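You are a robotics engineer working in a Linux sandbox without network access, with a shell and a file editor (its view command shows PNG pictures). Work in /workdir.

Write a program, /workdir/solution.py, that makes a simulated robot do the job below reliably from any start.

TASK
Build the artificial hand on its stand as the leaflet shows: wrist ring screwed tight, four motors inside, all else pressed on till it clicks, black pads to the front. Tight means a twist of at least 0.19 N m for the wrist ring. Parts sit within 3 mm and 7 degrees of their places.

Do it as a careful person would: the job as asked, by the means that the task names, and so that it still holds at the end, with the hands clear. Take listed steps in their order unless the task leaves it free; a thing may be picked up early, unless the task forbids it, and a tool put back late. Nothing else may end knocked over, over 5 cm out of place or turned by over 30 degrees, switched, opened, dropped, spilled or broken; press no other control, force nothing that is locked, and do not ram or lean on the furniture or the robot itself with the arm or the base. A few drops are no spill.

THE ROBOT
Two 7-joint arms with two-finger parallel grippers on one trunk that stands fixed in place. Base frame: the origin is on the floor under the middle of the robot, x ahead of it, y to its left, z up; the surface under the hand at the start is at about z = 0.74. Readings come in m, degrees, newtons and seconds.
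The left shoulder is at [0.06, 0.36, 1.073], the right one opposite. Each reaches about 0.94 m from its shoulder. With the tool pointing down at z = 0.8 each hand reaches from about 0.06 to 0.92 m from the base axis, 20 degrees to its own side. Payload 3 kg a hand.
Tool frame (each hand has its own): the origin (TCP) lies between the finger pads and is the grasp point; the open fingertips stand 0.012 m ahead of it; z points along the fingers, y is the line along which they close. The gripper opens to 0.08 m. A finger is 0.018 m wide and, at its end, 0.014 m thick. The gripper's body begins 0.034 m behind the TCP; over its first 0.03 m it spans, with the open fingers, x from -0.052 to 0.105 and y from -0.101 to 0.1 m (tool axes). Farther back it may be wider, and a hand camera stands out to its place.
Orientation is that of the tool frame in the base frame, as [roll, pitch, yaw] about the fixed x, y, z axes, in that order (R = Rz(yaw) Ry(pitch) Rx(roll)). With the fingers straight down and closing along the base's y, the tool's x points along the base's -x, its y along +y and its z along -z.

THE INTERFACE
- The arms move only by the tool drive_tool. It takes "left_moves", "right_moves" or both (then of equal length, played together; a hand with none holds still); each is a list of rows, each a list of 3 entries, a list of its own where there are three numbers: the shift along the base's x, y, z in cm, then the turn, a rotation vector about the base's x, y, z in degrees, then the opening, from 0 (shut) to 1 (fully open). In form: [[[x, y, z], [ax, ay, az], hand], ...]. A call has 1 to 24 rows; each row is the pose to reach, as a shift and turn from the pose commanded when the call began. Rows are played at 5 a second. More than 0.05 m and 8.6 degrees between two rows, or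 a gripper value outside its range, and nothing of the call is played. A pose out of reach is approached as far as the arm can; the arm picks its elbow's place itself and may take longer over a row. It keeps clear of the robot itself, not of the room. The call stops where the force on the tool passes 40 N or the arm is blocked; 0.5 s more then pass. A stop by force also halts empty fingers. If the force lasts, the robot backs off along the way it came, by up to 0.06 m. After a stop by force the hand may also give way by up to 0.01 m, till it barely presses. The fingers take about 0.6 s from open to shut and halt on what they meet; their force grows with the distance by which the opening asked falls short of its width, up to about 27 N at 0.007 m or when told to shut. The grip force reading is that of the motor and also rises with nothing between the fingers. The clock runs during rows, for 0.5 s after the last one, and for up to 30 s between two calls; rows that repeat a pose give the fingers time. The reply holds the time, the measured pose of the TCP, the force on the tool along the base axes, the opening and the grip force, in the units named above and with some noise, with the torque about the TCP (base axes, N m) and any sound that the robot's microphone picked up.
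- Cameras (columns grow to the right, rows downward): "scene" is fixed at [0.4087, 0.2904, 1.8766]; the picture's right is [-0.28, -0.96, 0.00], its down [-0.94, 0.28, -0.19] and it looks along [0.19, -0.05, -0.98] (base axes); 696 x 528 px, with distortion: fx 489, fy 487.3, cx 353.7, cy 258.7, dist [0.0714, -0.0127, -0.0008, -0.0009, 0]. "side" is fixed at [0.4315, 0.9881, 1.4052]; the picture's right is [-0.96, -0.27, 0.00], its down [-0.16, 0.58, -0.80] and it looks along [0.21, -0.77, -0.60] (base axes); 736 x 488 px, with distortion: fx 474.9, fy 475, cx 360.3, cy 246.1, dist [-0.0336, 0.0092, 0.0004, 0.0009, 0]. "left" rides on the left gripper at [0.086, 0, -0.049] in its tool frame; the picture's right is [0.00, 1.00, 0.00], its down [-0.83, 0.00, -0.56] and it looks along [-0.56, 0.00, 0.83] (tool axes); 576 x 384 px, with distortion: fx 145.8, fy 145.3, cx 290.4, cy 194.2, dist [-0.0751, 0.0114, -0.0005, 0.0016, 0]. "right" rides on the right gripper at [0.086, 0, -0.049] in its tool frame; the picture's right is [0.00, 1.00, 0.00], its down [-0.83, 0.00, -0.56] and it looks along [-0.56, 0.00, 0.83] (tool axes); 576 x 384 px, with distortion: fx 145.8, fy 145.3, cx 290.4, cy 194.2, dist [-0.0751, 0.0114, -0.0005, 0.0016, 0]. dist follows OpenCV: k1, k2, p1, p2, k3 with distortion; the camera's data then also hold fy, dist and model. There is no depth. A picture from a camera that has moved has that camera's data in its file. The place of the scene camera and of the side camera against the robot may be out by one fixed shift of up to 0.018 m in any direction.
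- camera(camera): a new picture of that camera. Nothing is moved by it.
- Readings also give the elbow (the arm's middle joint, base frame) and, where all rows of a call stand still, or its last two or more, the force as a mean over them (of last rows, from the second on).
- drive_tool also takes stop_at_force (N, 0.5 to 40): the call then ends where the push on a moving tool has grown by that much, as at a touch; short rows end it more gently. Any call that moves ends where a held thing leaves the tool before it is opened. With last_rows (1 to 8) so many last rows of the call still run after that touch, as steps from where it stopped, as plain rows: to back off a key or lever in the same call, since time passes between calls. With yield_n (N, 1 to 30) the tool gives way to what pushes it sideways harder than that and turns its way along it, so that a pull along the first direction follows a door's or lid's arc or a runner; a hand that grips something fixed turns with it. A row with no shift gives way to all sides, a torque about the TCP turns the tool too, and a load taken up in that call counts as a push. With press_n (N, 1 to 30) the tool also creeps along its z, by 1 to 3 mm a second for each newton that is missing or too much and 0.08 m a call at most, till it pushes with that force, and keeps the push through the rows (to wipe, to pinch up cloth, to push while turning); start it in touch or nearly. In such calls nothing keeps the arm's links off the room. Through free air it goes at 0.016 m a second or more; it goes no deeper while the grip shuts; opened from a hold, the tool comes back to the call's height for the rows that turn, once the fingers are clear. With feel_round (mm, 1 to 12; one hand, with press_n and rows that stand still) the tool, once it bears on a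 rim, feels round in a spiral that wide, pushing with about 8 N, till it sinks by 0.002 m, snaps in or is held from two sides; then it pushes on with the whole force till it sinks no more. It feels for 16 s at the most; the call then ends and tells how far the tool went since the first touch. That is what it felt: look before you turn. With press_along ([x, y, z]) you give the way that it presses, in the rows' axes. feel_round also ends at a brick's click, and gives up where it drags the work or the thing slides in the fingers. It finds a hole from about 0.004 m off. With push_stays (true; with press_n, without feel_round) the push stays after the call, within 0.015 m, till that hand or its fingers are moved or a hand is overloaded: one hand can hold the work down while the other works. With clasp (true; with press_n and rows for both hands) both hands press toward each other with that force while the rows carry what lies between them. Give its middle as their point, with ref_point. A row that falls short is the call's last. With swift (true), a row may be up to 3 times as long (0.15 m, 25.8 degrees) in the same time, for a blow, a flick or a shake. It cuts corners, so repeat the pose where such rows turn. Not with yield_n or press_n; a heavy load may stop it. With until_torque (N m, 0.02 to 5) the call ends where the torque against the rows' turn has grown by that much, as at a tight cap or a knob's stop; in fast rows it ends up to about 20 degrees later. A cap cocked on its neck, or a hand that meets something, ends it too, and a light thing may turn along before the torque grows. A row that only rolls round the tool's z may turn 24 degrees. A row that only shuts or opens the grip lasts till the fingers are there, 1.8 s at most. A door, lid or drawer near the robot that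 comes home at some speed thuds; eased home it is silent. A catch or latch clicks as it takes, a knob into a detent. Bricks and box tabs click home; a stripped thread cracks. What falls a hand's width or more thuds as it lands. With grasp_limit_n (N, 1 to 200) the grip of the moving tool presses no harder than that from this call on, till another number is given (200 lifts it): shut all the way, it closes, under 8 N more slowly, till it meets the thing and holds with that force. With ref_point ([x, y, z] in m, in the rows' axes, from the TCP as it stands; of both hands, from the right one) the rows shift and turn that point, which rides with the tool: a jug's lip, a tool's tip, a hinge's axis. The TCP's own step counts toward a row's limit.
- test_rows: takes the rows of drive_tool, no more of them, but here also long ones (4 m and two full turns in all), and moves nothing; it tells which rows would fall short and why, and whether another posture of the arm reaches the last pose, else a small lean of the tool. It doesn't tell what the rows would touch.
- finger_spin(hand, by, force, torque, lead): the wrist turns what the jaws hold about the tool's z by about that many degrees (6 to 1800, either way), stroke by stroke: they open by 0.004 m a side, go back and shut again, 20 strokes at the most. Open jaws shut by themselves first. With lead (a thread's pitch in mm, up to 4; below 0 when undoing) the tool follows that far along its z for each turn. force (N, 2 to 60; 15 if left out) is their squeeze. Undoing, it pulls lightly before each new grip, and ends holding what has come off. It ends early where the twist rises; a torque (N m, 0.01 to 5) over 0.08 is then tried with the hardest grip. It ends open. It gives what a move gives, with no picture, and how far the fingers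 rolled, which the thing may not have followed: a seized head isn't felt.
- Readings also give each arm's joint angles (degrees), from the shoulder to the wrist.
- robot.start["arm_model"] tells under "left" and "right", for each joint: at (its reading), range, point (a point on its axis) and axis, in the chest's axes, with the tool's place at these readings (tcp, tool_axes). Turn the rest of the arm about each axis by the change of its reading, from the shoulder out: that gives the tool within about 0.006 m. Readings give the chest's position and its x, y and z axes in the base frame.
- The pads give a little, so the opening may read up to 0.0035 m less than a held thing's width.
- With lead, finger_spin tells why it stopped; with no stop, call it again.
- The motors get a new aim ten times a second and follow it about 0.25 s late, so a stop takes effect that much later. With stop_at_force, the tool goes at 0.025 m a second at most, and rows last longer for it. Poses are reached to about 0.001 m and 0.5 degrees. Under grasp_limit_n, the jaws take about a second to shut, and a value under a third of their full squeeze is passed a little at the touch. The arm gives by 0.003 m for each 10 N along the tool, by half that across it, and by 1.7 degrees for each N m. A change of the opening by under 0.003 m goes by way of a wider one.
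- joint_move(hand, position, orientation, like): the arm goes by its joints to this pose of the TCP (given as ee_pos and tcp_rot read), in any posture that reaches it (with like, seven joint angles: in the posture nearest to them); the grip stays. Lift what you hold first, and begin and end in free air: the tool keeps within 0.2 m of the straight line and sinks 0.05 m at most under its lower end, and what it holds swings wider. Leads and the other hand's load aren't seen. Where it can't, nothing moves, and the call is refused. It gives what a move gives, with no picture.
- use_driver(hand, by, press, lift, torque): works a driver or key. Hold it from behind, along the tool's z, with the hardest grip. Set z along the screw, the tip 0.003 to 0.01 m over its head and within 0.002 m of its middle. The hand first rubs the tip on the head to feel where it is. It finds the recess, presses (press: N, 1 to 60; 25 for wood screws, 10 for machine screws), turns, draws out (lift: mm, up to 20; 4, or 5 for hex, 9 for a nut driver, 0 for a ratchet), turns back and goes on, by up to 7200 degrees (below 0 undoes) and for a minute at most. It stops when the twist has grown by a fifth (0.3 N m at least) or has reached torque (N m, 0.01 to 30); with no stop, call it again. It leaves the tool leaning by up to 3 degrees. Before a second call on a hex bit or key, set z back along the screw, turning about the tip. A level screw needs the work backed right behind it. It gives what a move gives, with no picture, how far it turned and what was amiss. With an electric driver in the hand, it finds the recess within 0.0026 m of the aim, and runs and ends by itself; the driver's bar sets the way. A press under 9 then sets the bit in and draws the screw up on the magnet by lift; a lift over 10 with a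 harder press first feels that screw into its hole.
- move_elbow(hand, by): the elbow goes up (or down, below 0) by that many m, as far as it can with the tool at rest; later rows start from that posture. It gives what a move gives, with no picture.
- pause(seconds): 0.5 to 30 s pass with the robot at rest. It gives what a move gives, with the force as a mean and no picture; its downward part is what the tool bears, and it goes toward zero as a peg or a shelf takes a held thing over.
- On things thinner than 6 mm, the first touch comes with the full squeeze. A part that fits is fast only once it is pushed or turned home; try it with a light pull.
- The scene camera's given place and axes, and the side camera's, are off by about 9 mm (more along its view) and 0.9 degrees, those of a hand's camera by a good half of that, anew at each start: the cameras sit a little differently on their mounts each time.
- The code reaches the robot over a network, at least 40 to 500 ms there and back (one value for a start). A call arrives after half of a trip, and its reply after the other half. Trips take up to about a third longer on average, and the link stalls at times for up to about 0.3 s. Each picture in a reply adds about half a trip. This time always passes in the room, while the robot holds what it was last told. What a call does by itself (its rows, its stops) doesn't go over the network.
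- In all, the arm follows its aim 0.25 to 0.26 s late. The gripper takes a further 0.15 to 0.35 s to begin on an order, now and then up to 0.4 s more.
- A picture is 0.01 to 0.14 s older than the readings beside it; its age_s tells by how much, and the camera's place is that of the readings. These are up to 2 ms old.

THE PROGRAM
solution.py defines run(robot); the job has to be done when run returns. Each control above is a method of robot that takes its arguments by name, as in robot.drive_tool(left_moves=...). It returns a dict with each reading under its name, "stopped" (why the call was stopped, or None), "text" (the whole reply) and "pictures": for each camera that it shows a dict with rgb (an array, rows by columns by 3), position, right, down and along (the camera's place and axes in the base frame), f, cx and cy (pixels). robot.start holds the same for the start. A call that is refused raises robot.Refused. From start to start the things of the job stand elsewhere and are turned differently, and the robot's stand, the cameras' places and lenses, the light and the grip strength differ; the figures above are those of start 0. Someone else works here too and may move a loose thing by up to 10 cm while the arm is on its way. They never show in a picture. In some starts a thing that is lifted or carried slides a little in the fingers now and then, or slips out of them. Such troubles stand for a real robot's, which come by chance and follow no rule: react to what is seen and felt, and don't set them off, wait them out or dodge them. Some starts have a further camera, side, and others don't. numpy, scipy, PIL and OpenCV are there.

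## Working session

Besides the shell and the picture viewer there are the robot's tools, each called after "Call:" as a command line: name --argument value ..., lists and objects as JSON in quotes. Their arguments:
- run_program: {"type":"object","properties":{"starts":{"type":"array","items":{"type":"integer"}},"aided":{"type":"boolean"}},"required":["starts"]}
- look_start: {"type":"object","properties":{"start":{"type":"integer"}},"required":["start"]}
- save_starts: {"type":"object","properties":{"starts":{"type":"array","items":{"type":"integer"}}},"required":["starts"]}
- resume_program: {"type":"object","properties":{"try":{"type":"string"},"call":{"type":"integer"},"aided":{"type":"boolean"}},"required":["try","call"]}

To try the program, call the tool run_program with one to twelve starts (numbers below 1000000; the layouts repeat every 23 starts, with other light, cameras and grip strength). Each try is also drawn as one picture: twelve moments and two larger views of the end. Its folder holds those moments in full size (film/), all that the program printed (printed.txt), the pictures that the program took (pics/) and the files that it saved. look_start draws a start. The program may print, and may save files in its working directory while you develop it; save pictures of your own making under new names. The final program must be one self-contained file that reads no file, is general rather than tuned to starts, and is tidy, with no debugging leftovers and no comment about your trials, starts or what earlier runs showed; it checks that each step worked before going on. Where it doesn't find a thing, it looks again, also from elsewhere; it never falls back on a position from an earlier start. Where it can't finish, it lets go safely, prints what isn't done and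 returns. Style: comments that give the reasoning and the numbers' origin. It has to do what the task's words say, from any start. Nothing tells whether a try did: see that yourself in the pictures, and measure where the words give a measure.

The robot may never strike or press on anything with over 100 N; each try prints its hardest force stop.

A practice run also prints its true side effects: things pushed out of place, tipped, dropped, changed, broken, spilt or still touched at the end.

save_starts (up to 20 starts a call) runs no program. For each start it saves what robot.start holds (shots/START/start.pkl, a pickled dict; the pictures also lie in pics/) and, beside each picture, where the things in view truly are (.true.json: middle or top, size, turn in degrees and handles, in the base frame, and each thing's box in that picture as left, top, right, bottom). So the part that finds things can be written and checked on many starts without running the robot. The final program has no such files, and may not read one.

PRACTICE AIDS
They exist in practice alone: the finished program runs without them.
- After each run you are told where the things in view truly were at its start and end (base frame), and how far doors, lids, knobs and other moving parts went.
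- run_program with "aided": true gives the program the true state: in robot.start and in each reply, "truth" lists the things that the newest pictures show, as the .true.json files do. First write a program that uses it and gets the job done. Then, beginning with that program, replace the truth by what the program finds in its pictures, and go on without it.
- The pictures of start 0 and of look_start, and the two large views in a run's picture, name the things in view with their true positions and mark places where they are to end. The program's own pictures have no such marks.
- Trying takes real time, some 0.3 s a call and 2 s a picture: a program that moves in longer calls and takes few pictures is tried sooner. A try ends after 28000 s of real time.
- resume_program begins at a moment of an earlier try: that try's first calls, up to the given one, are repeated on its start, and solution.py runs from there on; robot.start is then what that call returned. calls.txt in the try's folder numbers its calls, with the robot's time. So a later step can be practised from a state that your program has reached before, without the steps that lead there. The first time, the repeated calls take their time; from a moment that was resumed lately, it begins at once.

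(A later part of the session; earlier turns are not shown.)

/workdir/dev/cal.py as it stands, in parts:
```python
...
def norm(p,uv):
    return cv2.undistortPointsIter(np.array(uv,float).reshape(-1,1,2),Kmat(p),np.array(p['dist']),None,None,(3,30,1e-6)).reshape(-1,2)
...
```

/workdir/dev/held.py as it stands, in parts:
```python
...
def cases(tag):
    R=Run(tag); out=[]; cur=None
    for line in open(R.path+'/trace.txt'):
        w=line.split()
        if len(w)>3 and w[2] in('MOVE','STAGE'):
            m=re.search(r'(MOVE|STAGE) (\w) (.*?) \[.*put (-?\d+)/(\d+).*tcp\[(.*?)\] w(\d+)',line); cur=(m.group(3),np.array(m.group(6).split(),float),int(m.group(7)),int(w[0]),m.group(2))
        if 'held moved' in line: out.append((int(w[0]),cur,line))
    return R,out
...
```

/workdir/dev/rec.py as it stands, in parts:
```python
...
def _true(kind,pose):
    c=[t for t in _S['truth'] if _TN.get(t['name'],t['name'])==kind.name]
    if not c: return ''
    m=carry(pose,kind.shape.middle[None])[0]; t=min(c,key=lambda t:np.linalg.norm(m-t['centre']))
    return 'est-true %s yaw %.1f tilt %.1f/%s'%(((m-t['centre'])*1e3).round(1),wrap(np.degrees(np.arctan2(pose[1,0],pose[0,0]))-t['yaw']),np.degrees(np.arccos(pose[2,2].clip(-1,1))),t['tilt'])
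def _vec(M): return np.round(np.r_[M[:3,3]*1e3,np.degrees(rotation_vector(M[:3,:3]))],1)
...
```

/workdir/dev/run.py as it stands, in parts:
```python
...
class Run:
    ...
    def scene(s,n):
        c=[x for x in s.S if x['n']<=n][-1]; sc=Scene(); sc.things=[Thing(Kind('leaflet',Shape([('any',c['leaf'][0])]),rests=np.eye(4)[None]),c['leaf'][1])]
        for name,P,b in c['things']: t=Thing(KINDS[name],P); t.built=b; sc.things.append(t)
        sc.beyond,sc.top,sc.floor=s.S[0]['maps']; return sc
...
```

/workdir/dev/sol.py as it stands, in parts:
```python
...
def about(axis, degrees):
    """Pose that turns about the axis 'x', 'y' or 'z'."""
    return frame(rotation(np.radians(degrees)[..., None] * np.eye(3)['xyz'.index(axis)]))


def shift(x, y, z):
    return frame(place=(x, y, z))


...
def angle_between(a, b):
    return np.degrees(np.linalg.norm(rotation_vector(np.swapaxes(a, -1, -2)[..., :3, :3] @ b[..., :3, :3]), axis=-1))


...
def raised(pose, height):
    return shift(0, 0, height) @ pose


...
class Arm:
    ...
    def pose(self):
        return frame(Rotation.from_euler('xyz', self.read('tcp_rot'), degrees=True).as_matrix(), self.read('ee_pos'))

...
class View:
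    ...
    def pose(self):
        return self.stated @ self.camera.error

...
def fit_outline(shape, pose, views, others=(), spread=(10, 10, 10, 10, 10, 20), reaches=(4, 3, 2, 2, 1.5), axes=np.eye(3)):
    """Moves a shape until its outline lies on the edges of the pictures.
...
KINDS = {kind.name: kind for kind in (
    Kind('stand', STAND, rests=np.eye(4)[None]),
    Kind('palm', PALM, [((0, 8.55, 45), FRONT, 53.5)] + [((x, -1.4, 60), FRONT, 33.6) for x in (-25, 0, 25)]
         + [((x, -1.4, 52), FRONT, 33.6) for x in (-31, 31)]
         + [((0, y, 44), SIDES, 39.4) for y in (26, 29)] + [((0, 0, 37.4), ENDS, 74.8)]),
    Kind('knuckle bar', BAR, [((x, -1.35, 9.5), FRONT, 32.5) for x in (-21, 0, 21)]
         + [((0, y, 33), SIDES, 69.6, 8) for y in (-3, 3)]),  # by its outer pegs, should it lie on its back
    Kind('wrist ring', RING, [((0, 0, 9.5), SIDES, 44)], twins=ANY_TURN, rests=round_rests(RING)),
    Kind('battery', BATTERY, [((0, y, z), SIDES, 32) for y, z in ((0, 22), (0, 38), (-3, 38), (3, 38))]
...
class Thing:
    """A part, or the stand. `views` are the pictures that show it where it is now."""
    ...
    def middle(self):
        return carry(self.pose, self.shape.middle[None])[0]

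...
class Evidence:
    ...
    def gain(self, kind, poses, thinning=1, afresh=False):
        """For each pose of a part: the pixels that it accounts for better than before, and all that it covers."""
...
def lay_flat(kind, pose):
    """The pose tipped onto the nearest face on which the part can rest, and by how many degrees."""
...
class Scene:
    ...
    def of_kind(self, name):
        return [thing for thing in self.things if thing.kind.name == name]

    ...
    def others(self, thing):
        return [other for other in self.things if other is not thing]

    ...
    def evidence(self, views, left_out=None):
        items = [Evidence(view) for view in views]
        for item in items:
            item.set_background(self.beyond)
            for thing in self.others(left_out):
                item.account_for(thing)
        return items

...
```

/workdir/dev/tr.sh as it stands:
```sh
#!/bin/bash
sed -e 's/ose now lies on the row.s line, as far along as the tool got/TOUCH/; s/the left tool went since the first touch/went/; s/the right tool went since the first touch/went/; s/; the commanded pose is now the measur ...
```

View /workdir/v/a.png

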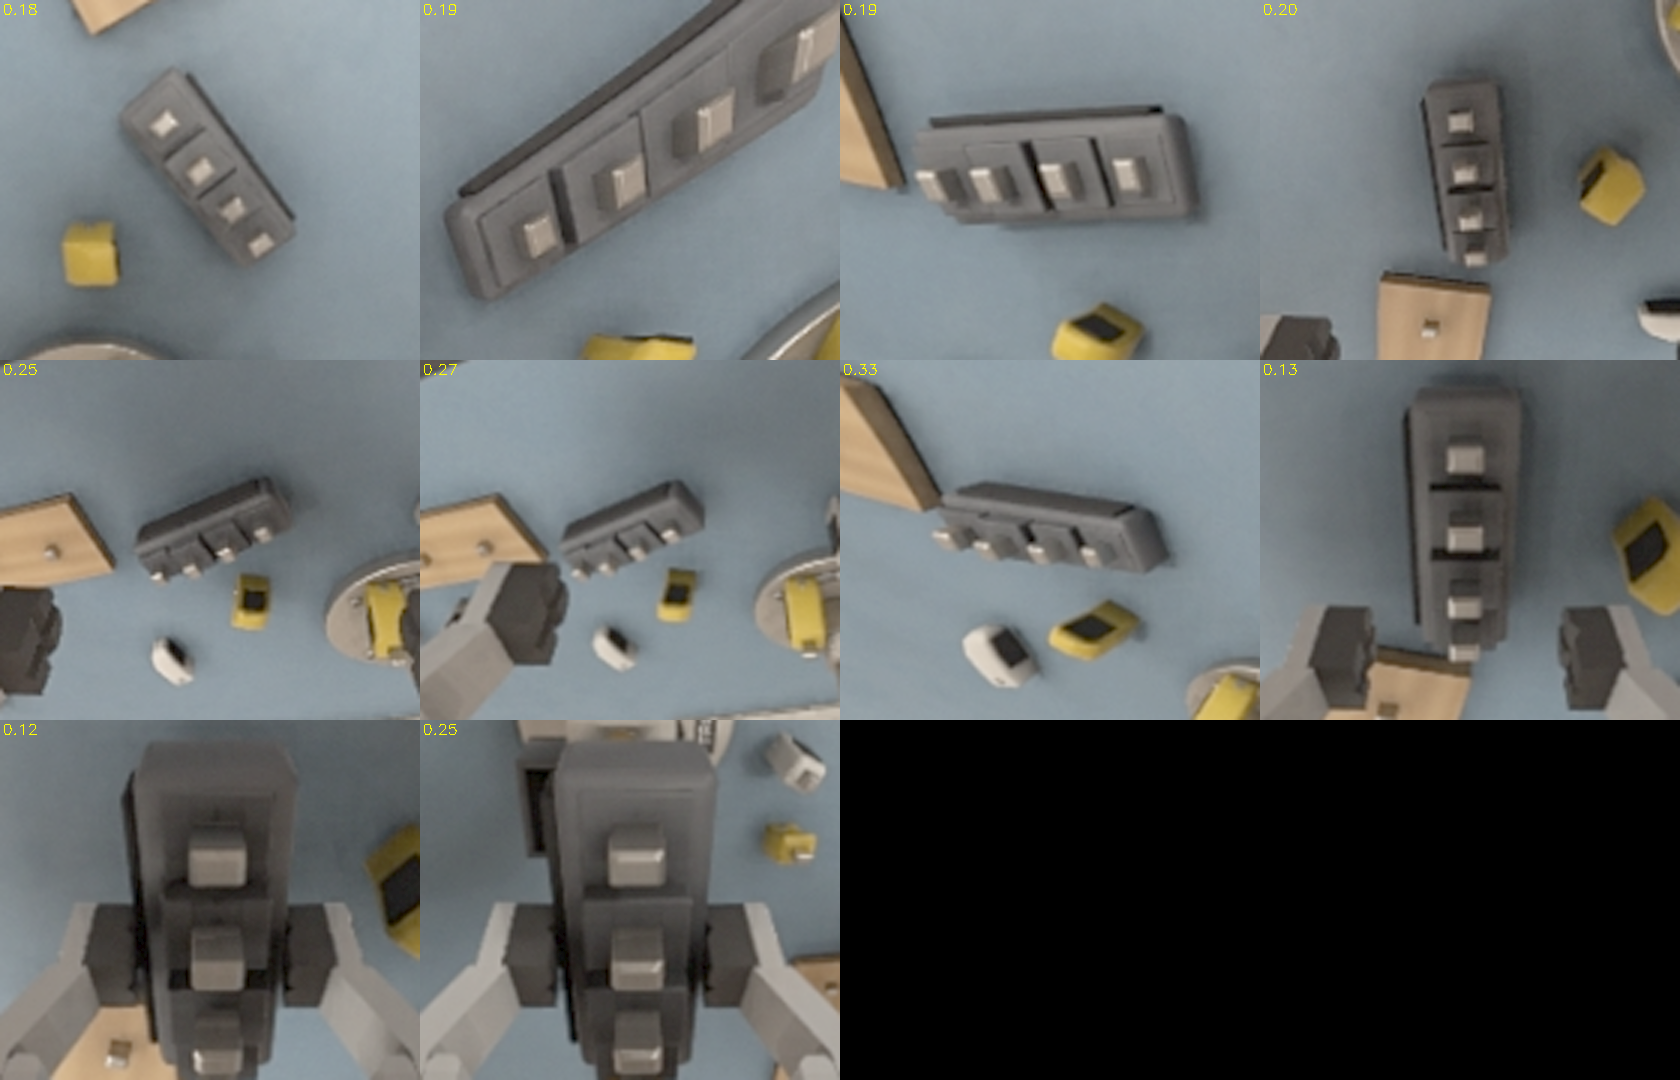

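```bash
cd /workdir/dev; ls -d ../runs/*/log.pkl | wc -l; ls -d ../runs/0[2-3]*/states.pkl | cut -d/ -f3 | tr '\n' ' '; cat > turns.py <<'E'
from run import *
import re
def turned(kind,pose):
    out=[]
    for flip,turn in itertools.product((0,180),range(0,360,90)):
        P=pose@shift(*kind.shape.middle)@about('x',flip)@about('z',turn)@shift(*-kind.shape.middle)
        P,lean=lay_flat(kind,P)
        if lean<20 and angle_between(P,pose@kind.twins).min()>45: out.append(raised(P,Thing(kind,pose).foot-Thing(kind,P).foot))
    return out
for tag in sys.argv[1:]:
    try: R=Run(tag)
    except Exception as e: print(tag,'no',e); continue
    last=None
    for line in open(R.path+'/trace.txt'):
        m=re.match(r'\s*(\d+)\s+[\d.]+ (MOVE|STAGE) [lr] ([a-z ]+) \[(.*?)\]',line)
        if m: last=(m[3],np.array(m[4].split(),float))
        m=re.match(r'\s*(\d+)\s+[\d.]+\s+confirm moved (.*)',line)
        if m and last and last[0] not in('motor','wrist ring'):
            n=int(m[1]); sc=R.scene(n); k=KINDS[last[0]]; t=min(sc.of_kind(k.name),key=lambda t:np.linalg.norm(t.middle[:len(last[1])]-last[1]))
            item,=sc.evidence([R.V[n]],t); P=np.array([t.pose]+turned(k,t.pose))
            poses,sup=map(np.array,zip(*(fit_outline(k.shape,p,[item.view],sc.others(t),reaches=(4,3,2,2),spread=(3,3,0,0,0,6)) for p in P)))
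            g,a=item.gain(k,poses); s=sup+g/(a.max()+20)
            if len(s)>1: print(tag,n,k.name.replace(' ','_'),'%.2f %.2f %.2f'%(s[0],s[0]-s[1:].max(),sup[0]),'z%.0f'%np.degrees(np.arccos(t.pose[2,2].clip(-1,1))),m[2][m[2].find('est-true'):][8:],flush=True)
E
export OMP_NUM_THREADS=1; A=$(ls -d ../runs/02[4-6]*/states.pkl | cut -d/ -f3);  B=$(ls -d ../runs/02[78]*/states.pkl ../runs/030*/states.pkl | cut -d/ -f3); (timeout 500 python turns.py $A > k1.log 2>&1 &); timeout 500 python turns.py $B > k2.log 2>&1; sleep 10; cat k1.log k2.log | wc -l; cat k1.log k2.log | sort -k5 -g | head -50
```

```text
56
020_start2 021_start2 022_start2 023_start27 023_start28 023_start33 026_start26 026_start29 026_start32 026_start36 026_start38 026_start40 026_start41 026_start46 027_start24 027_start26 027_start30 027_start38 027_start40 027_start46 028_start26 028_start31 028_start34 028_start35 028_start37 028_start39 029_start0 030_start52 030_start54 030_start57 030_start58 030_start60 030_start61 344
030_start52 518 fingertip 0.77 -0.41 0.36 z0  [  8.3 -14.1  12.8] yaw -82.0 tilt 0.0/90
030_start52 185 knuckle_bar 0.71 -0.21 0.40 z0  [ 2.3 -0.7  0.4] yaw -179.7 tilt 0.0/0
030_start52 464 fingertip 0.77 -0.17 0.30 z0  [12.  11.7 12.8] yaw 82.5 tilt 0.0/90
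028_start26 99 thumb_tip 0.70 -0.11 0.58 z0 
026_start41 251 thumb_tip 1.04 -0.04 0.65 z83 
027_start24 98 battery 1.16 -0.04 0.85 z0 
026_start41 181 battery 1.03 -0.03 0.86 z0 
027_start26 82 battery 1.17 -0.03 0.86 z0 
027_start46 60 battery 0.88 -0.03 0.86 z0 
026_start29 186 battery 1.10 -0.02 0.90 z0 
026_start46 60 battery 0.89 -0.02 0.86 z0 
030_start52 539 fingertip 0.80 -0.02 0.43 z0  [ 3.8 -2.1 12.8] yaw -81.8 tilt 0.0/90
030_start60 164 battery 1.10 -0.02 0.88 z0 
028_start26 83 battery 1.15 -0.01 0.85 z0 
030_start54 177 battery 1.07 -0.01 0.85 z0 
028_start31 308 battery 1.08 0.00 0.86 z0 
030_start52 201 battery 1.05 0.00 0.89 z0 
026_start36 181 battery 1.08 0.01 0.88 z0 
027_start40 225 battery 1.04 0.01 0.85 z0 
028_start26 343 battery 1.37 0.01 0.87 z0 
027_start24 303 finger_link 0.71 0.03 0.52 z90  [ 0.   0.2 -0.2] yaw -0.1 tilt 90.0/90
027_start40 311 finger_link 1.12 0.06 0.66 z0  [0.1 0.5 0. ] yaw 0.3 tilt 0.0/0
027_start30 275 finger_link 1.21 0.07 0.73 z0  [-0.6  0.8 -0. ] yaw 0.2 tilt 0.0/0
027_start40 340 finger_link 1.13 0.07 0.66 z0  [-0.1 -0.1  0. ] yaw 1.5 tilt 0.0/0
030_start57 232 finger_link 1.02 0.07 0.63 z0  [0.4 0.3 0. ] yaw -0.1 tilt 0.0/0
026_start36 252 finger_link 1.23 0.08 0.77 z0  [0.2 0.1 0. ] yaw -0.3 tilt 0.0/0
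027_start24 346 finger_link 1.00 0.09 0.66 z0  [0.7 0.8 0. ] yaw -0.4 tilt 0.0/0
027_start40 298 finger_link 1.07 0.09 0.68 z0  [-0.7 -0.2  0. ] yaw 2.9 tilt 0.0/0
026_start29 374 finger_link 1.44 0.10 0.86 z90  [-0.2 -1.1  0. ] yaw 118.2 tilt 90.0/90
026_start32 217 finger_link 1.19 0.10 0.73 z0  [-0.3  0.7  0. ] yaw 0.2 tilt 0.0/0
027_start46 287 finger_link 1.23 0.10 0.75 z0  [-0.6 -0.4  0. ] yaw 0.3 tilt 0.0/0
027_start46 301 finger_link 1.02 0.10 0.60 z0  [0.4 0.1 0. ] yaw -0.0 tilt 0.0/0
030_start54 246 finger_link 1.24 0.10 0.77 z0  [0.1 0.1 0. ] yaw 0.7 tilt 0.0/0
026_start36 286 finger_link 0.88 0.11 0.72 z0  [ 0.6 -0.   0. ] yaw 0.0 tilt 0.0/0
027_start46 272 finger_link 1.09 0.11 0.69 z0  [ 0.1 -0.4  0. ] yaw 1.0 tilt 0.0/0
030_start52 294 finger_link 1.12 0.11 0.70 z0  [-1.1 -0.4  0. ] yaw -0.4 tilt 0.0/0
030_start60 241 finger_link 1.21 0.11 0.77 z0  [-0.2  0.7  0. ] yaw -0.7 tilt 0.0/0
030_start61 263 finger_link 0.90 0.11 0.61 z0  [-1.1  0.1  0. ] yaw 0.3 tilt 0.0/0
026_start41 303 finger_link 0.95 0.12 0.62 z0  [0.3 0.8 0. ] yaw 0.7 tilt 0.0/0
027_start24 288 finger_link 0.88 0.12 0.65 z0  [0.1 1.  0. ] yaw 0.8 tilt 0.0/0
030_start58 245 finger_link 1.22 0.12 0.77 z0  [0.5 0.4 0. ] yaw -0.1 tilt 0.0/0
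030_start58 260 finger_link 1.04 0.12 0.79 z0  [ 0.6 -0.4  0. ] yaw 0.3 tilt 0.0/0
026_start29 361 finger_link 1.19 0.13 0.75 z0  [-0.3 -0.3  0. ] yaw 0.3 tilt 0.0/0
026_start32 230 finger_link 0.93 0.13 0.68 z0  [-0.6  0.8  0. ] yaw 0.6 tilt 0.0/0
026_start32 259 finger_link 1.07 0.13 0.69 z0  [ 0.4 -0.3  0. ] yaw 0.8 tilt 0.0/0
026_start36 328 finger_link 1.07 0.13 0.71 z0  [0.5 0.3 0. ] yaw 0.1 tilt 0.0/0
027_start24 273 finger_link 1.12 0.13 0.72 z0  [-0.   0.9 -0. ] yaw 0.2 tilt 0.0/0
027_start30 289 finger_link 0.87 0.13 0.55 z90  [-1.4  0.1 -0.2] yaw -0.3 tilt 90.0/90
028_start31 397 finger_link 1.23 0.13 0.76 z0  [ 0.2 -0.3  0. ] yaw 0.5 tilt 0.0/0
030_start54 276 finger_link 1.17 0.13 0.71 z0  [0.8 0.1 0. ] yaw 0.6 tilt 0.0/0
```

```bash
cd /workdir/dev; cat k1.log k2.log | sort -k6 -g | head -24; ./tr.sh 028_start26 | awk '$1>=92 && $1<=112'; ./tr.sh 026_start41 | awk '$1>=240 && $1<=270'
```

```text
030_start52 464 fingertip 0.77 -0.17 0.30 z0  [12.  11.7 12.8] yaw 82.5 tilt 0.0/90
030_start52 537 fingertip 0.66 0.33 0.31 z0  [ 4.3 -4.1 12.8] yaw -76.3 tilt 0.0/90
030_start52 518 fingertip 0.77 -0.41 0.36 z0  [  8.3 -14.1  12.8] yaw -82.0 tilt 0.0/90
030_start52 185 knuckle_bar 0.71 -0.21 0.40 z0  [ 2.3 -0.7  0.4] yaw -179.7 tilt 0.0/0
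030_start52 539 fingertip 0.80 -0.02 0.43 z0  [ 3.8 -2.1 12.8] yaw -81.8 tilt 0.0/90
026_start40 88 palm 0.56 0.35 0.44 z0  [-0.9  0.5  0.4] yaw -0.6 tilt 0.0/0
030_start52 466 fingertip 0.91 0.33 0.44 z0  [10.4 11.1 12.8] yaw 85.5 tilt 0.0/90
027_start40 210 knuckle_bar 0.75 0.30 0.45 z0  [0.6 0.6 0.4] yaw 0.4 tilt 0.0/0
027_start40 68 palm 0.62 0.39 0.46 z0  [0.2 0.4 0.4] yaw -0.1 tilt 0.0/0
030_start52 520 fingertip 0.96 0.32 0.46 z0  [  8.9 -14.4  12.8] yaw -86.6 tilt 0.0/90
026_start41 167 knuckle_bar 0.79 0.28 0.49 z0  [0.5 0.3 0.4] yaw -0.2 tilt 0.0/0
026_start40 74 palm 0.69 0.48 0.51 z0  [-0.2  0.3  0.4] yaw -0.2 tilt 0.0/0
027_start26 144 palm 0.71 0.50 0.51 z90  [-0.  -1.5 -0.2] yaw -0.3 tilt 90.0/85
027_start24 303 finger_link 0.71 0.03 0.52 z90  [ 0.   0.2 -0.2] yaw -0.1 tilt 90.0/90
027_start46 202 knuckle_bar 0.91 0.37 0.53 z0  [ 0.2 -0.5  0.3] yaw -0.2 tilt 0.0/0
026_start32 243 finger_link 0.78 0.17 0.54 z90  [ 2.1 -0.3  0. ] yaw 120.5 tilt 90.0/90
026_start41 342 finger_link 0.77 0.33 0.55 z90  [-1.5 -0.4 -0.2] yaw -0.1 tilt 90.0/90
027_start30 186 knuckle_bar 0.89 0.27 0.55 z0  [0.6 0.5 0.3] yaw -0.3 tilt 0.0/0
027_start30 289 finger_link 0.87 0.13 0.55 z90  [-1.4  0.1 -0.2] yaw -0.3 tilt 90.0/90
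027_start40 325 finger_link 0.82 0.20 0.56 z90  [ 0.1  0.2 -0.2] yaw -0.8 tilt 90.0/90
030_start52 312 finger_link 0.82 0.17 0.56 z90  [ 0.9 -0.6  0. ] yaw 118.3 tilt 90.0/90
026_start32 148 knuckle_bar 0.93 0.44 0.57 z0  [-0.2  0.8  0.4] yaw -0.4 tilt 0.0/0
026_start36 167 knuckle_bar 0.88 0.29 0.57 z0  [ 0.3 -0.5  0.4] yaw -0.1 tilt 0.0/0
026_start41 369 fingertip 0.72 0.54 0.57 z0  [ 0.8  0.3 -0.2] yaw 0.1 tilt 0.0/0
 97 213.7 search found [('battery', [0.8, 0.045, 0.763], '')] missing
 97 213.7 STAGE l thumb tip [ 0.866 -0.013 0.758] z0 pick -23/40 o12 put -105/40 o12 tcp[ 0. 9. 30.] w20 c7.2 -> [ 0.731 -0.048 0.74 ]
 99 224.4 confirm moved [-0. -0.3 -0. 0. 0. 2.4] 
 101 227.5 {'sf': 4} pos [856.5 -12.3 770.7] F [-0.3, 0.0, -0.9] w 32.5 
 104 229.9 held moved [-0.2 0.1 0.2 0.1 -0. 0. ] | plan 
 104 229.9 picked w 20.0
 106 234.6 DROP thumb tip at [ 0.777 -0.031 0.795]
 106 234.6 !! travel the thumb tip slipped out
 106 234.6 !! set_down the thumb tip slipped out
 109 242.6 parked left [ 4. 62. 28. 62. -15. 45. -36.] [-28. 13. 14. 104. -8. 83. -12.]
 241 642.4 picked w 20.7
 243 645.8 held moved [ 1. 0.9 0. -0. -0.1 0. ] | plan 
 245 649.8 {'sf': 2} pos [628.9 11.8 755.9] F [0.9, 0.7, -0.6] w 20.7 TOUCH 
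 248 653.9 let go 
 248 653.9 STAGE l thumb tip [0.63 0.01 0.75] z83 pick -75/33 o12 put -75/50 o12 tcp[ 0. 9. 27.] w20 c5.6 -> [0.571 0.048 0.74 ]
 251 666.9 confirm moved [-0.9 0.3 -2.4 0. 2.4 0.3] 
 253 670.5 {'sf': 4} pos [630.3 14.4 762.8] F [-0.5, 0.1, 0.1] w 32.1 
 255 673.3 picked w 20.4
 257 677.0 held moved [-0.1 -0.3 -0.1 0. -0. -0. ] | plan 
 259 680.9 {'sf': 2} pos [572.6 38.4 764.3] F [-0.1, 0.1, 0.4] w 20.4 TOUCH 
 262 685.0 let go 
 262 685.0 MOVE l thumb tip [0.57 0.05 0.758] z0 pick -165/5 o17 put -90/5 o17 tcp[ 0. -2. 21.] w22 c0.9 -> [0.757 0.04 0.862]
 264 690.0 confirm moved [ 1.7 -0.6 0. 0. 0. 1.2] 
 266 694.3 {'sf': 4} pos [568.7 49.9 760.3] F [-0.5, -0.3, 0.3] w 39.5 
 268 697.2 picked w 22.9
 270 700.6 held moved [ 0.1 0.4 0.5 0. 0. -0. ] | plan 
```

```bash
cd /workdir/dev; grep -H " pop" ../runs/*/trace.txt | cut -c9-200; grep -h "touch - home" ../runs/02[6-8]*/trace.txt ../runs/030*/trace.txt | wc -l; grep -h -A1 "stop_at_force': 3}.*snap" ../runs/02[6-8]*/trace.txt ../runs/030*/trace.txt | grep "touch - home" | sed 's/.*touch - home \[//; s/\].*//' | awk '{print $3}' | sort -g | tr '\n' ' '; for s in 58 60 61; do ./tr.sh 030_start$s | grep -B8 -A14 '!!' | head -70; echo; done
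```

```text
021_start2/trace.txt:  92  279.9       . drive {} pos [758.  162.7 890.6] F [0.2, 0.1, -1.8]  w 33.4 None pop []
021_start2/trace.txt: 100  288.7       . drive {} pos [757.9 163.8 889.5] F [-0.3, 0.1, -0.3]  w 33.1 None pop []
021_start2/trace.txt: 109  301.5       . drive {} pos [757.4 161.9 889.2] F [-0.4, 0.3, -1.2]  w 33.1 None pop []
021_start2/trace.txt: 130  332.4       . drive {} pos [758.4 162.1 888.5] F [-0.5, -0.9, -0.6]  w 33.1 None pop []
021_start2/trace.txt: 139  345.1       . drive {} pos [759.  161.4 889.8] F [0.7, 0.4, -1.2]  w 33.1 None pop []
021_start2/trace.txt: 148  356.7       . drive {} pos [758.  161.4 889. ] F [-0.6, -0.4, -2.0]  w 33.1 None pop []
021_start2/trace.txt: 171  394.8       . drive {} pos [759.5 164.3 891.1] F [0.2, 0.4, -0.2]  w 33.4 None pop []
021_start2/trace.txt: 180  407.6       . drive {} pos [758.8 162.4 892.7] F [0.4, 0.5, -1.2]  w 33.4 None pop []
021_start2/trace.txt: 188  416.6       . drive {} pos [758.6 165.6 892.6] F [-0.4, 0.9, -0.4]  w 33.4 None pop []
021_start2/trace.txt: 211  459.7       . drive {} pos [757.4 160.9 888.7] F [0.0, 0.1, -2.1]  w 33.3 None pop []
021_start2/trace.txt: 219  468.7       . drive {} pos [757.8 161.  887.9] F [-0.2, -0.2, -1.6]  w 33.3 None pop []
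021_start2/trace.txt: 228  480.7       . drive {} pos [758.1 160.2 889.6] F [0.5, -0.8, -0.3]  w 33.3 None pop []
021_start2/trace.txt: 249  510.0       . drive {} pos [758.8 151.6 891.4] F [-0.2, -0.3, -1.0]  w 33.4 None pop []
021_start2/trace.txt: 257  518.9       . drive {} pos [756.5 152.7 891.3] F [0.7, -0.7, -1.5]  w 33.4 None pop []
021_start2/trace.txt: 266  530.3       . drive {} pos [759.  153.  893.8] F [-0.6, -0.5, -2.2]  w 33.4 None pop []
021_start2/trace.txt: 288  565.2       . drive {} pos [758.3 167.7 891.8] F [0.3, -0.2, -1.3]  w 33.4 None pop []
021_start2/trace.txt: 297  578.3       . drive {} pos [758.2 166.1 892. ] F [-0.6, -0.4, -1.6]  w 33.4 None pop []
021_start2/trace.txt: 306  593.5       . drive {} pos [757.8 167.2 891.8] F [0.8, -0.2, -1.1]  w 33.4 None pop []
021_start2/trace.txt: 328  627.4       . drive {} pos [758.8 154.3 891.8] F [0.0, -1.2, -2.4]  w 33.3 None pop []
021_start2/trace.txt: 337  639.9       . drive {} pos [758.9 154.2 893.3] F [-0.3, 0.5, -2.3]  w 33.2 None pop []
021_start2/trace.txt: 345  648.8       . drive {} pos [759.  155.9 892.5] F [0.6, -0.1, -1.2]  w 33.2 None pop []
023_start28/trace.txt: 224  557.0       . drive {} pos [755.6  94.9 880. ] F [-0.8, -0.1, 0.0] [0.08, 0.18, 0.63] w 27.0 None pop []
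030_start52/trace.txt: 442  930.8       . drive {'press_n': 5, 'feel_round': 4} pos [807.7 140.1 959.8] F [2.2, 2.7, 2.1] [-0.34, -0.17, 4.12] w 18.7 None pop [('the left tool went since the f
030_start52/trace.txt: 474 1004.9       . drive {} pos [688.1  74.1 772.4] F [0.8, 1.2, 1.3] [1.93, -2.69, -0.26] w 0.2 ng left the tool; the commanded pose is now the measured one pop []
030_start58/trace.txt: 102  284.8       . drive {} pos [769.7 168.8 901.1] F [0.5, 2.8, -0.1]  w 24.5 ng left the tool; the commanded pose is now the measured one pop []
327
-0.8 -0.4 -0.1 0.2 0.2 0.3 0.3 0.4 0.5 0.5 0.5 0.5 0.5 0.5 0.5 0.5 0.5 0.6 0.6 0.6 0.6 0.6 0.6 0.6 0.7 0.7 0.7 0.7 0.7 0.7 0.7 0.7 0.8 0.8 0.8 0.8 0.8 0.8 0.8 0.8 0.8 0.8 0.9 0.9 0.9 0.9 0.9 0.9 0.9 0.9 0.9 0.9 0.9 1. 1. 1. 1. 1. 1.1 1.1 1.1 1.1 1.2 1.2 1.2 1.2 1.2 1.3 1.3 1.4 1.4 1.4 1.4 1.5 1.6 1.7 1.7 1.8 1.9 2.1 2.1 2.1 4.7 5.1  94 269.2 picked w 53.9
 96 274.0 held moved [-0. -0.1 0.1 -0. -0. -0.1] E [ 0.7 -0.4 -0.2] yaw 0.1 tilt 0.0/0 | plan E [ 0.8 -0.4 -0.3] yaw 0.1 tilt 0.1/0
 98 277.2 {'sf': 3} pos [768.4 159.7 844.8] F [0.5, 0.4, 0.6] w 53.9 TOUCH 
 98 277.2 touch - home [ 0.2 -0.1 1.7] home [768.2 159.8 843.1]
 99 278.6 {'press_n': 10} pos [768.4 159.8 843.6] F [-4.3, 0.7, 8.0] [-3.63, 0.82, 6.44] w 53.8 snap
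 101 281.8 let go E [ 0.6 -1. -0.6] yaw -0.0 tilt 0.0/0
 101 281.8 MOVE l motor [0.789 0.61 0.759] z0 pick -33/0 o12 put -60/0 o12 tcp[-0. -0. 36.] w12 c2.6 -> [0.76 0.128 0.849]
 102 284.8 {} pos [769.7 168.8 901.1] F [0.5, 2.8, -0.1] w 24.5 ng left the tool pop
 102 284.8 !! travel stopped in row 5 (left hand): the held thing left the tool
 102 284.8 !! pick stopped in row 5 (left hand): the held thing left the tool
 102 284.8 MOVE l motor [0.791 0.565 0.76 ] z0 pick -22/0 o12 put -60/0 o12 tcp[-0. -0. 36.] w12 c2.6 -> [0.76 0.128 0.849]
 104 290.8 confirm moved [-0.2 0.4 0. 0. -0. 1. ] E [-0. -0.1 0.7] yaw -9.3 tilt 0.0/0
 106 293.5 {'sf': 4} pos [790.6 565.8 778.2] F [-0.6, 0.5, 0.1] w 24.5 
 109 295.9 held moved [ 0.1 -0. -0.3 0. 0. -0. ] E [0.1 0.3 0.8] yaw -23.9 tilt 0.1/2 | plan E [0.2 0.5 1.2] yaw -23.9 tilt 0.1/2
 109 295.9 picked w 10.5
 111 301.1 held moved [-0. -0. -0. 0. -0. 0.] E [0. 0.4 0.9] yaw -23.1 tilt 0.1/1 | plan E [0. 0.4 0.9] yaw -23.1 tilt 0.1/1
 113 303.1 {'sf': 3} pos [759.2 126.3 918.4] F [-0.1, 0.1, 0.2] w 10.5 TOUCH 
 113 303.1 touch - home [-0.7 -2.5 33.5] home [759.9 128.8 884.9]
 114 309.7 {'press_n': 5, 'feel_round': 4} pos [762.9 128.2 907.2] F [0.3, 0.0, 0.4] [-0.8, -1.01, 3.87] w 10.5 d from two sides snap [('went', [0.0029, 0.0026, -0.0113])]
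 117 313.2 held moved [-0.1 0.1 0.4 -0. 0. 0. ] E [-0.2 -0.1 0.6] yaw -23.7 tilt 0.1/2 | plan E [-0.3 -0.1 0.2] yaw -23.7 tilt 0.1/2
 119 315.6 {'sf': 3} pos [759.4 129.5 905.6] F [0.1, -0.8, -1.1] w 10.5 TOUCH 
 119 315.6 touch - home [-0.3 0.7 21.1] home [759.7 128.8 884.5]
 120 322.2 {'press_n': 5, 'feel_round': 4} pos [760.3 129. 885. ] F [-1.9, 0.1, 2.1] [-0.24, -0.12, 3.12] w 10.5 d from two sides [('went', [0.0007, -0.0004, -0.0001])]
 121 323.6 {'press_n': 4} pos [760.4 129. 884.9] F [-3.7, 0.7, 4.4] [-3.37, 0.3, 3.79] w 10.5 

 324 704.8 {'press_n': 22} pos [758.4 102. 978.3] F [-7.0, 2.5, 22.4] [-5.96, 2.75, 20.44] w 17.7 
 327 708.5 held moved [-0. -0. 0. -0. -0. 0.] E [-0. 0.1 1.3] yaw -0.0 tilt 0.4/8 | plan E [0. 0.1 1.2] yaw -0.0 tilt 0.5/8
 329 710.7 {'sf': 3} pos [756.3 102.4 988.8] F [0.4, -0.8, 0.4] w 17.7 TOUCH 
 329 710.7 touch - home [ 0.1 0.1 13.2] home [756.2 102.3 975.6]
 330 717.5 {'press_n': 5, 'feel_round': 4} pos [757.9 102. 978.9] F [-0.3, 0.5, 0.7] [0.24, 0.31, 3.91] w 17.7 d from two sides [('went', [0.0017, -0.0002, -0.0095])]
 331 718.9 {'press_n': 10} pos [758. 102. 978.6] F [-2.9, 1.4, 9.1] [-2.07, 1.18, 7.75] w 17.7 
 332 720.4 {'press_n': 16} pos [758. 101.9 978.4] F [-4.4, 1.8, 16.7] [-4.0, 1.74, 14.35] w 17.7 
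 333 721.8 {'press_n': 22} pos [758. 101.7 978.1] F [-6.0, 2.4, 22.0] [-6.07, 2.62, 20.37] w 17.6 
 334 722.8 !! press_on the fingertip did not go home
 336 728.5 held moved [-0. 0.1 0.3 -0. 0. 0. ] E [-0.6 -0.7 1.6] yaw -0.1 tilt 0.4/8 | plan E [-0.6 -0.9 1.2] yaw -0.1 tilt 0.4/8
 338 731.4 {'sf': 2} pos [626.4 129.8 780.9] F [-0.4, 0.1, 0.5] w 17.7 TOUCH 
 341 734.6 let go E [ 1. 2. -0.2] yaw 0.0 tilt 0.0/0
 341 734.6 MOVE l fingertip [0.63 0.13 0.762] z0 pick 163/22 o20 put 88/22 o20 tcp[-4. -4. 36.] w19 c3.3 -> [0.76 0.1 0.938]
 344 741.9 confirm moved [-0.7 -2. 0. 0. 0. -0.4] E [-0.2 0.2 -0.2] yaw -0.4 tilt 0.0/0
 346 745.0 {'sf': 4} pos [626.1 126.6 776.5] F [-0.3, 0.3, 0.1] w 39.9 
 349 747.6 held moved [ 0. 0.1 -0.3 -0.1 0.1 0. ] E [-1.2 0.7 -0.3] yaw -0.3 tilt 0.2/1 | plan E [-1.3 0.6 -0.1] yaw -0.4 tilt 0.2/1
 349 747.6 picked w 18.7
 352 758.1 held moved [ 0.1 0.2 0.1 0.1 -0.1 -0. ] E [-0.1 0.7 -0.3] yaw -0.4 tilt 0.3/1 | plan E [-0.3 0.8 -0.3] yaw -0.3 tilt 0.3/1
 354 761.1 {'sf': 3} pos [755.7 102. 975.1] F [-2.0, -0.6, -1.5] w 18.4 TOUCH snap
 354 761.1 touch - home [ 0.2 -0.2 0.4] home [755.5 102.2 974.7]
 356 763.5 let go E [-0. 0.9 -1.4] yaw -1.0 tilt 0.0/0
 356 763.5 MOVE r fingertip [ 0.802 -0.103 0.762] z0 pick 74/22 o20 put 92/22 o14 tcp[-0. -2. 25.] w19 c7.7 -> [0.76 0.121 0.935]
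 357 767.5 parked left [15. 31. 2. 89. 21. 47. 94.] [-11. 11. -5. 103. -4. 84. -15.]
--
 386 815.5 let go E [-0. -0. -0.2] yaw -0.0 tilt 0.0/0
 386 815.5 MOVE l fingertip [0.63 0.11 0.762] z0 pick -45/9 o20 put -90/9 o16 tcp[ 0. -2. 25.] w19 c3.3 -> [0.76 0.142 0.931]
 388 821.5 parked right [ 29. 52. 12. 86. -15. 34. 3.] [-13. 11. -2. 104. -5. 85. -14.]
 390 826.0 confirm moved [0.1 0.4 0. 0. 0. 1.9] E [ 0.5 0.1 -0.2] yaw 1.9 tilt 0.0/0
 392 829.4 {'sf': 4} pos [631.7 108.3 766.6] F [-0.6, 0.0, -0.2] w 39.6 
 395 832.0 held moved [ 0.1 0.5 1.1 -0.2 0. 0. ] E [-0.2 0.4 -0.5] yaw 0.0 tilt 0.4/0 | plan E [-0.7 0. -1.5] yaw 0.0 tilt 0.2/0
 395 832.0 picked w 18.9
 397 836.7 held moved [-0. -0.2 2. 0.1 0. -0.1] E [0.7 0.1 2. ] yaw -0.3 tilt 0.3/0 | plan E [1. 0.1 0. ] yaw -0.3 tilt 0.2/0
 397 836.7 !! lower_onto the fingertip has shifted too far in the fingers
 397 836.7 !! press_on the fingertip has shifted too far in the fingers
 399 842.7 held moved [ 0. 0.2 -2.1 -0.2 -0. 0.1] E [ 0.3 -0.2 -0.1] yaw 0.3 tilt 0.5/0 | plan E [ 0.1 -0.1 2. ] yaw 0.3 tilt 0.4/0
 401 845.8 {'sf': 2} pos [629.8 147.6 765.4] F [0.1, 0.0, -0.1] w 18.9 TOUCH 
 404 849.1 let go E [-0. 1. -0.2] yaw 0.0 tilt 0.0/0
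 404 849.1 MOVE l fingertip [0.63 0.15 0.762] z0 pick 59/13 o20 put 89/13 o16 tcp[-1. -3. 28.] w19 c3.9 -> [0.76 0.142 0.931]
 407 856.5 confirm moved [ 0.4 -0.2 0. 0. 0. -0.6] E [-0.3 0.8 -0.2] yaw -0.6 tilt 0.0/0
 409 860.0 {'sf': 4} pos [630.5 152.5 766.3] F [-0.2, -0.5, 0.8] w 39.7 
 412 862.5 held moved [-0.2 -0.1 0.1 -0.1 0.1 -0. ] E [ 0.5 0.6 -1.2] yaw 0.3 tilt 0.1/1 | plan E [ 0.4 0.4 -1.3] yaw 0.4 tilt 0.0/1
 412 862.5 picked w 18.6
 414 867.6 held moved [ 0.3 0. -0.3 -0. -0.1 -0. ] E [-0.2 0.1 -0.7] yaw -0.3 tilt 0.1/1 | plan E [-0.2 0.3 -0.4] yaw -0.2 tilt 0.0/1
 416 870.1 {'sf': 3} pos [758. 145.6 967.1] F [-0.3, -0.4, 0.1] w 18.6 TOUCH 
 416 870.1 touch - home [0.6 1. 9.6] home [757.4 144.6 957.5]
 417 873.7 {'press_n': 5, 'feel_round': 4} pos [757.1 144.7 957.8] F [-0.5, 0.2, -0.4] [-1.45, -0.69, 2.9] w 18.6 d from two sides snap [('went', [-0.0012, -0.0008, -0.0088])]
 419 876.2 let go E [-0. 0.9 -1.4] yaw -0.0 tilt 0.0/0
 421 882.9 . joint {'hand': 'left'} pos [ 580.1 519.5 1059.3] F [-0.2, 0.5, 0.2] w 35.6 

 49 87.5 search found [('stand', [0.76, 0.11, 0.777], ''), ('palm', [0.948, 0.37, 0.777], ''), ('knuckle bar', [0.656, 0.036, 0.758], ''), ('wrist ring', [0.831, 0.313, 0.75], '')] missing
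 49 87.5 search found missing
 57 136.2 search found missing
 57 136.2 stock [759.5 110.3 740. -0. -0. -90. ] missing
 57 136.2 STAGE l palm [0.948 0.37 0.777] z0 pick -139/33 o46 put -60/30 o46 tcp[-24. -1. 65.] w34 c6.9 SKEW(-40, -14) -> [0.676 0.237 0.74 ]
 60 164.4 confirm moved [ 0.7 -0.2 0. 0. 0. -0.1] E [-0.7 -0.9 0.4] yaw -0.3 tilt 0.0/0
 62 168.4 {'sf': 4} pos [940.6 405.6 803.5] F [-0.3, 0.5, -0.7] w 79.7 
 65 173.5 {'sf': 3} pos [941.2 406.7 811.6] F [0.1, -0.6, 0.1] w 48.1 TOUCH 
 67 176.3 !! pick the fingers did not close on the palm as meant
 75 189.7 search found [('palm', [0.955, 0.36, 0.777], '')] missing
 75 189.7 STAGE l palm [0.955 0.36 0.777] z0 pick -149/40 o46 put -60/40 o46 tcp[ 8. -1. 69.] w34 c7.3 SKEW(-40, 0) -> [0.676 0.237 0.74 ]
 78 213.0 confirm moved [ 0.5 -0.4 -0. -0. -0. -0. ] E [-0.4 -0.7 0.4] yaw 0.1 tilt 0.0/0
 80 216.8 {'sf': 4} pos [947.1 369.3 809.9] F [-0.5, -0.4, 0.2] w 80.0 
 84 222.0 held moved [-0. 0. -0.2 -0.1 -0. 0.2] E [-9.6 -6.1 0.9] yaw -0.6 tilt 0.3/0 | plan E [-9.7 -6. 1.2] yaw -0.8 tilt 0.4/0
 84 222.0 picked w 33.6
 86 227.4 held moved [-0. 0. -0. -0. -0.1 0.1] E [ 6.4 -9.7 1.1] yaw -0.1 tilt 0.1/0 | plan E [ 6.3 -9.9 1.2] yaw -0.2 tilt 0.2/0
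 88 231.1 {'sf': 2} pos [678.4 230.3 811.1] F [0.5, -0.2, -0.6] w 33.5 TOUCH 
 91 235.8 let go E [ 6. -10. 0.4] yaw 0.0 tilt 0.0/0
 99 252.6 search found [('palm', [0.684, 0.24, 0.777], '')] missing
 99 252.6 MOVE l wrist ring [0.831 0.313 0.75 ] z0 pick -53/0 o12 put -60/0 o12 tcp[-0. -0. 16.] w44 c0.7 -> [0.76 0.11 0.776]
 102 268.8 confirm moved [ 0. 0.6 -0. 0. 0. -0.6] E [-1.3 1. 0. ] yaw 99.3 tilt 0.0/0
 104 272.7 {'sf': 4} pos [831.1 314.4 754.7] F [-1.0, 0.0, -0.7] w 55.7 
 107 276.1 held moved [-0.1 0.2 0. -0.2 0. 0. ] E [-0.4 0.5 -0.1] yaw -50.4 tilt 0.3/0 | plan E [-0.7 0.7 -0.2] yaw -50.4 tilt 0.1/0
```

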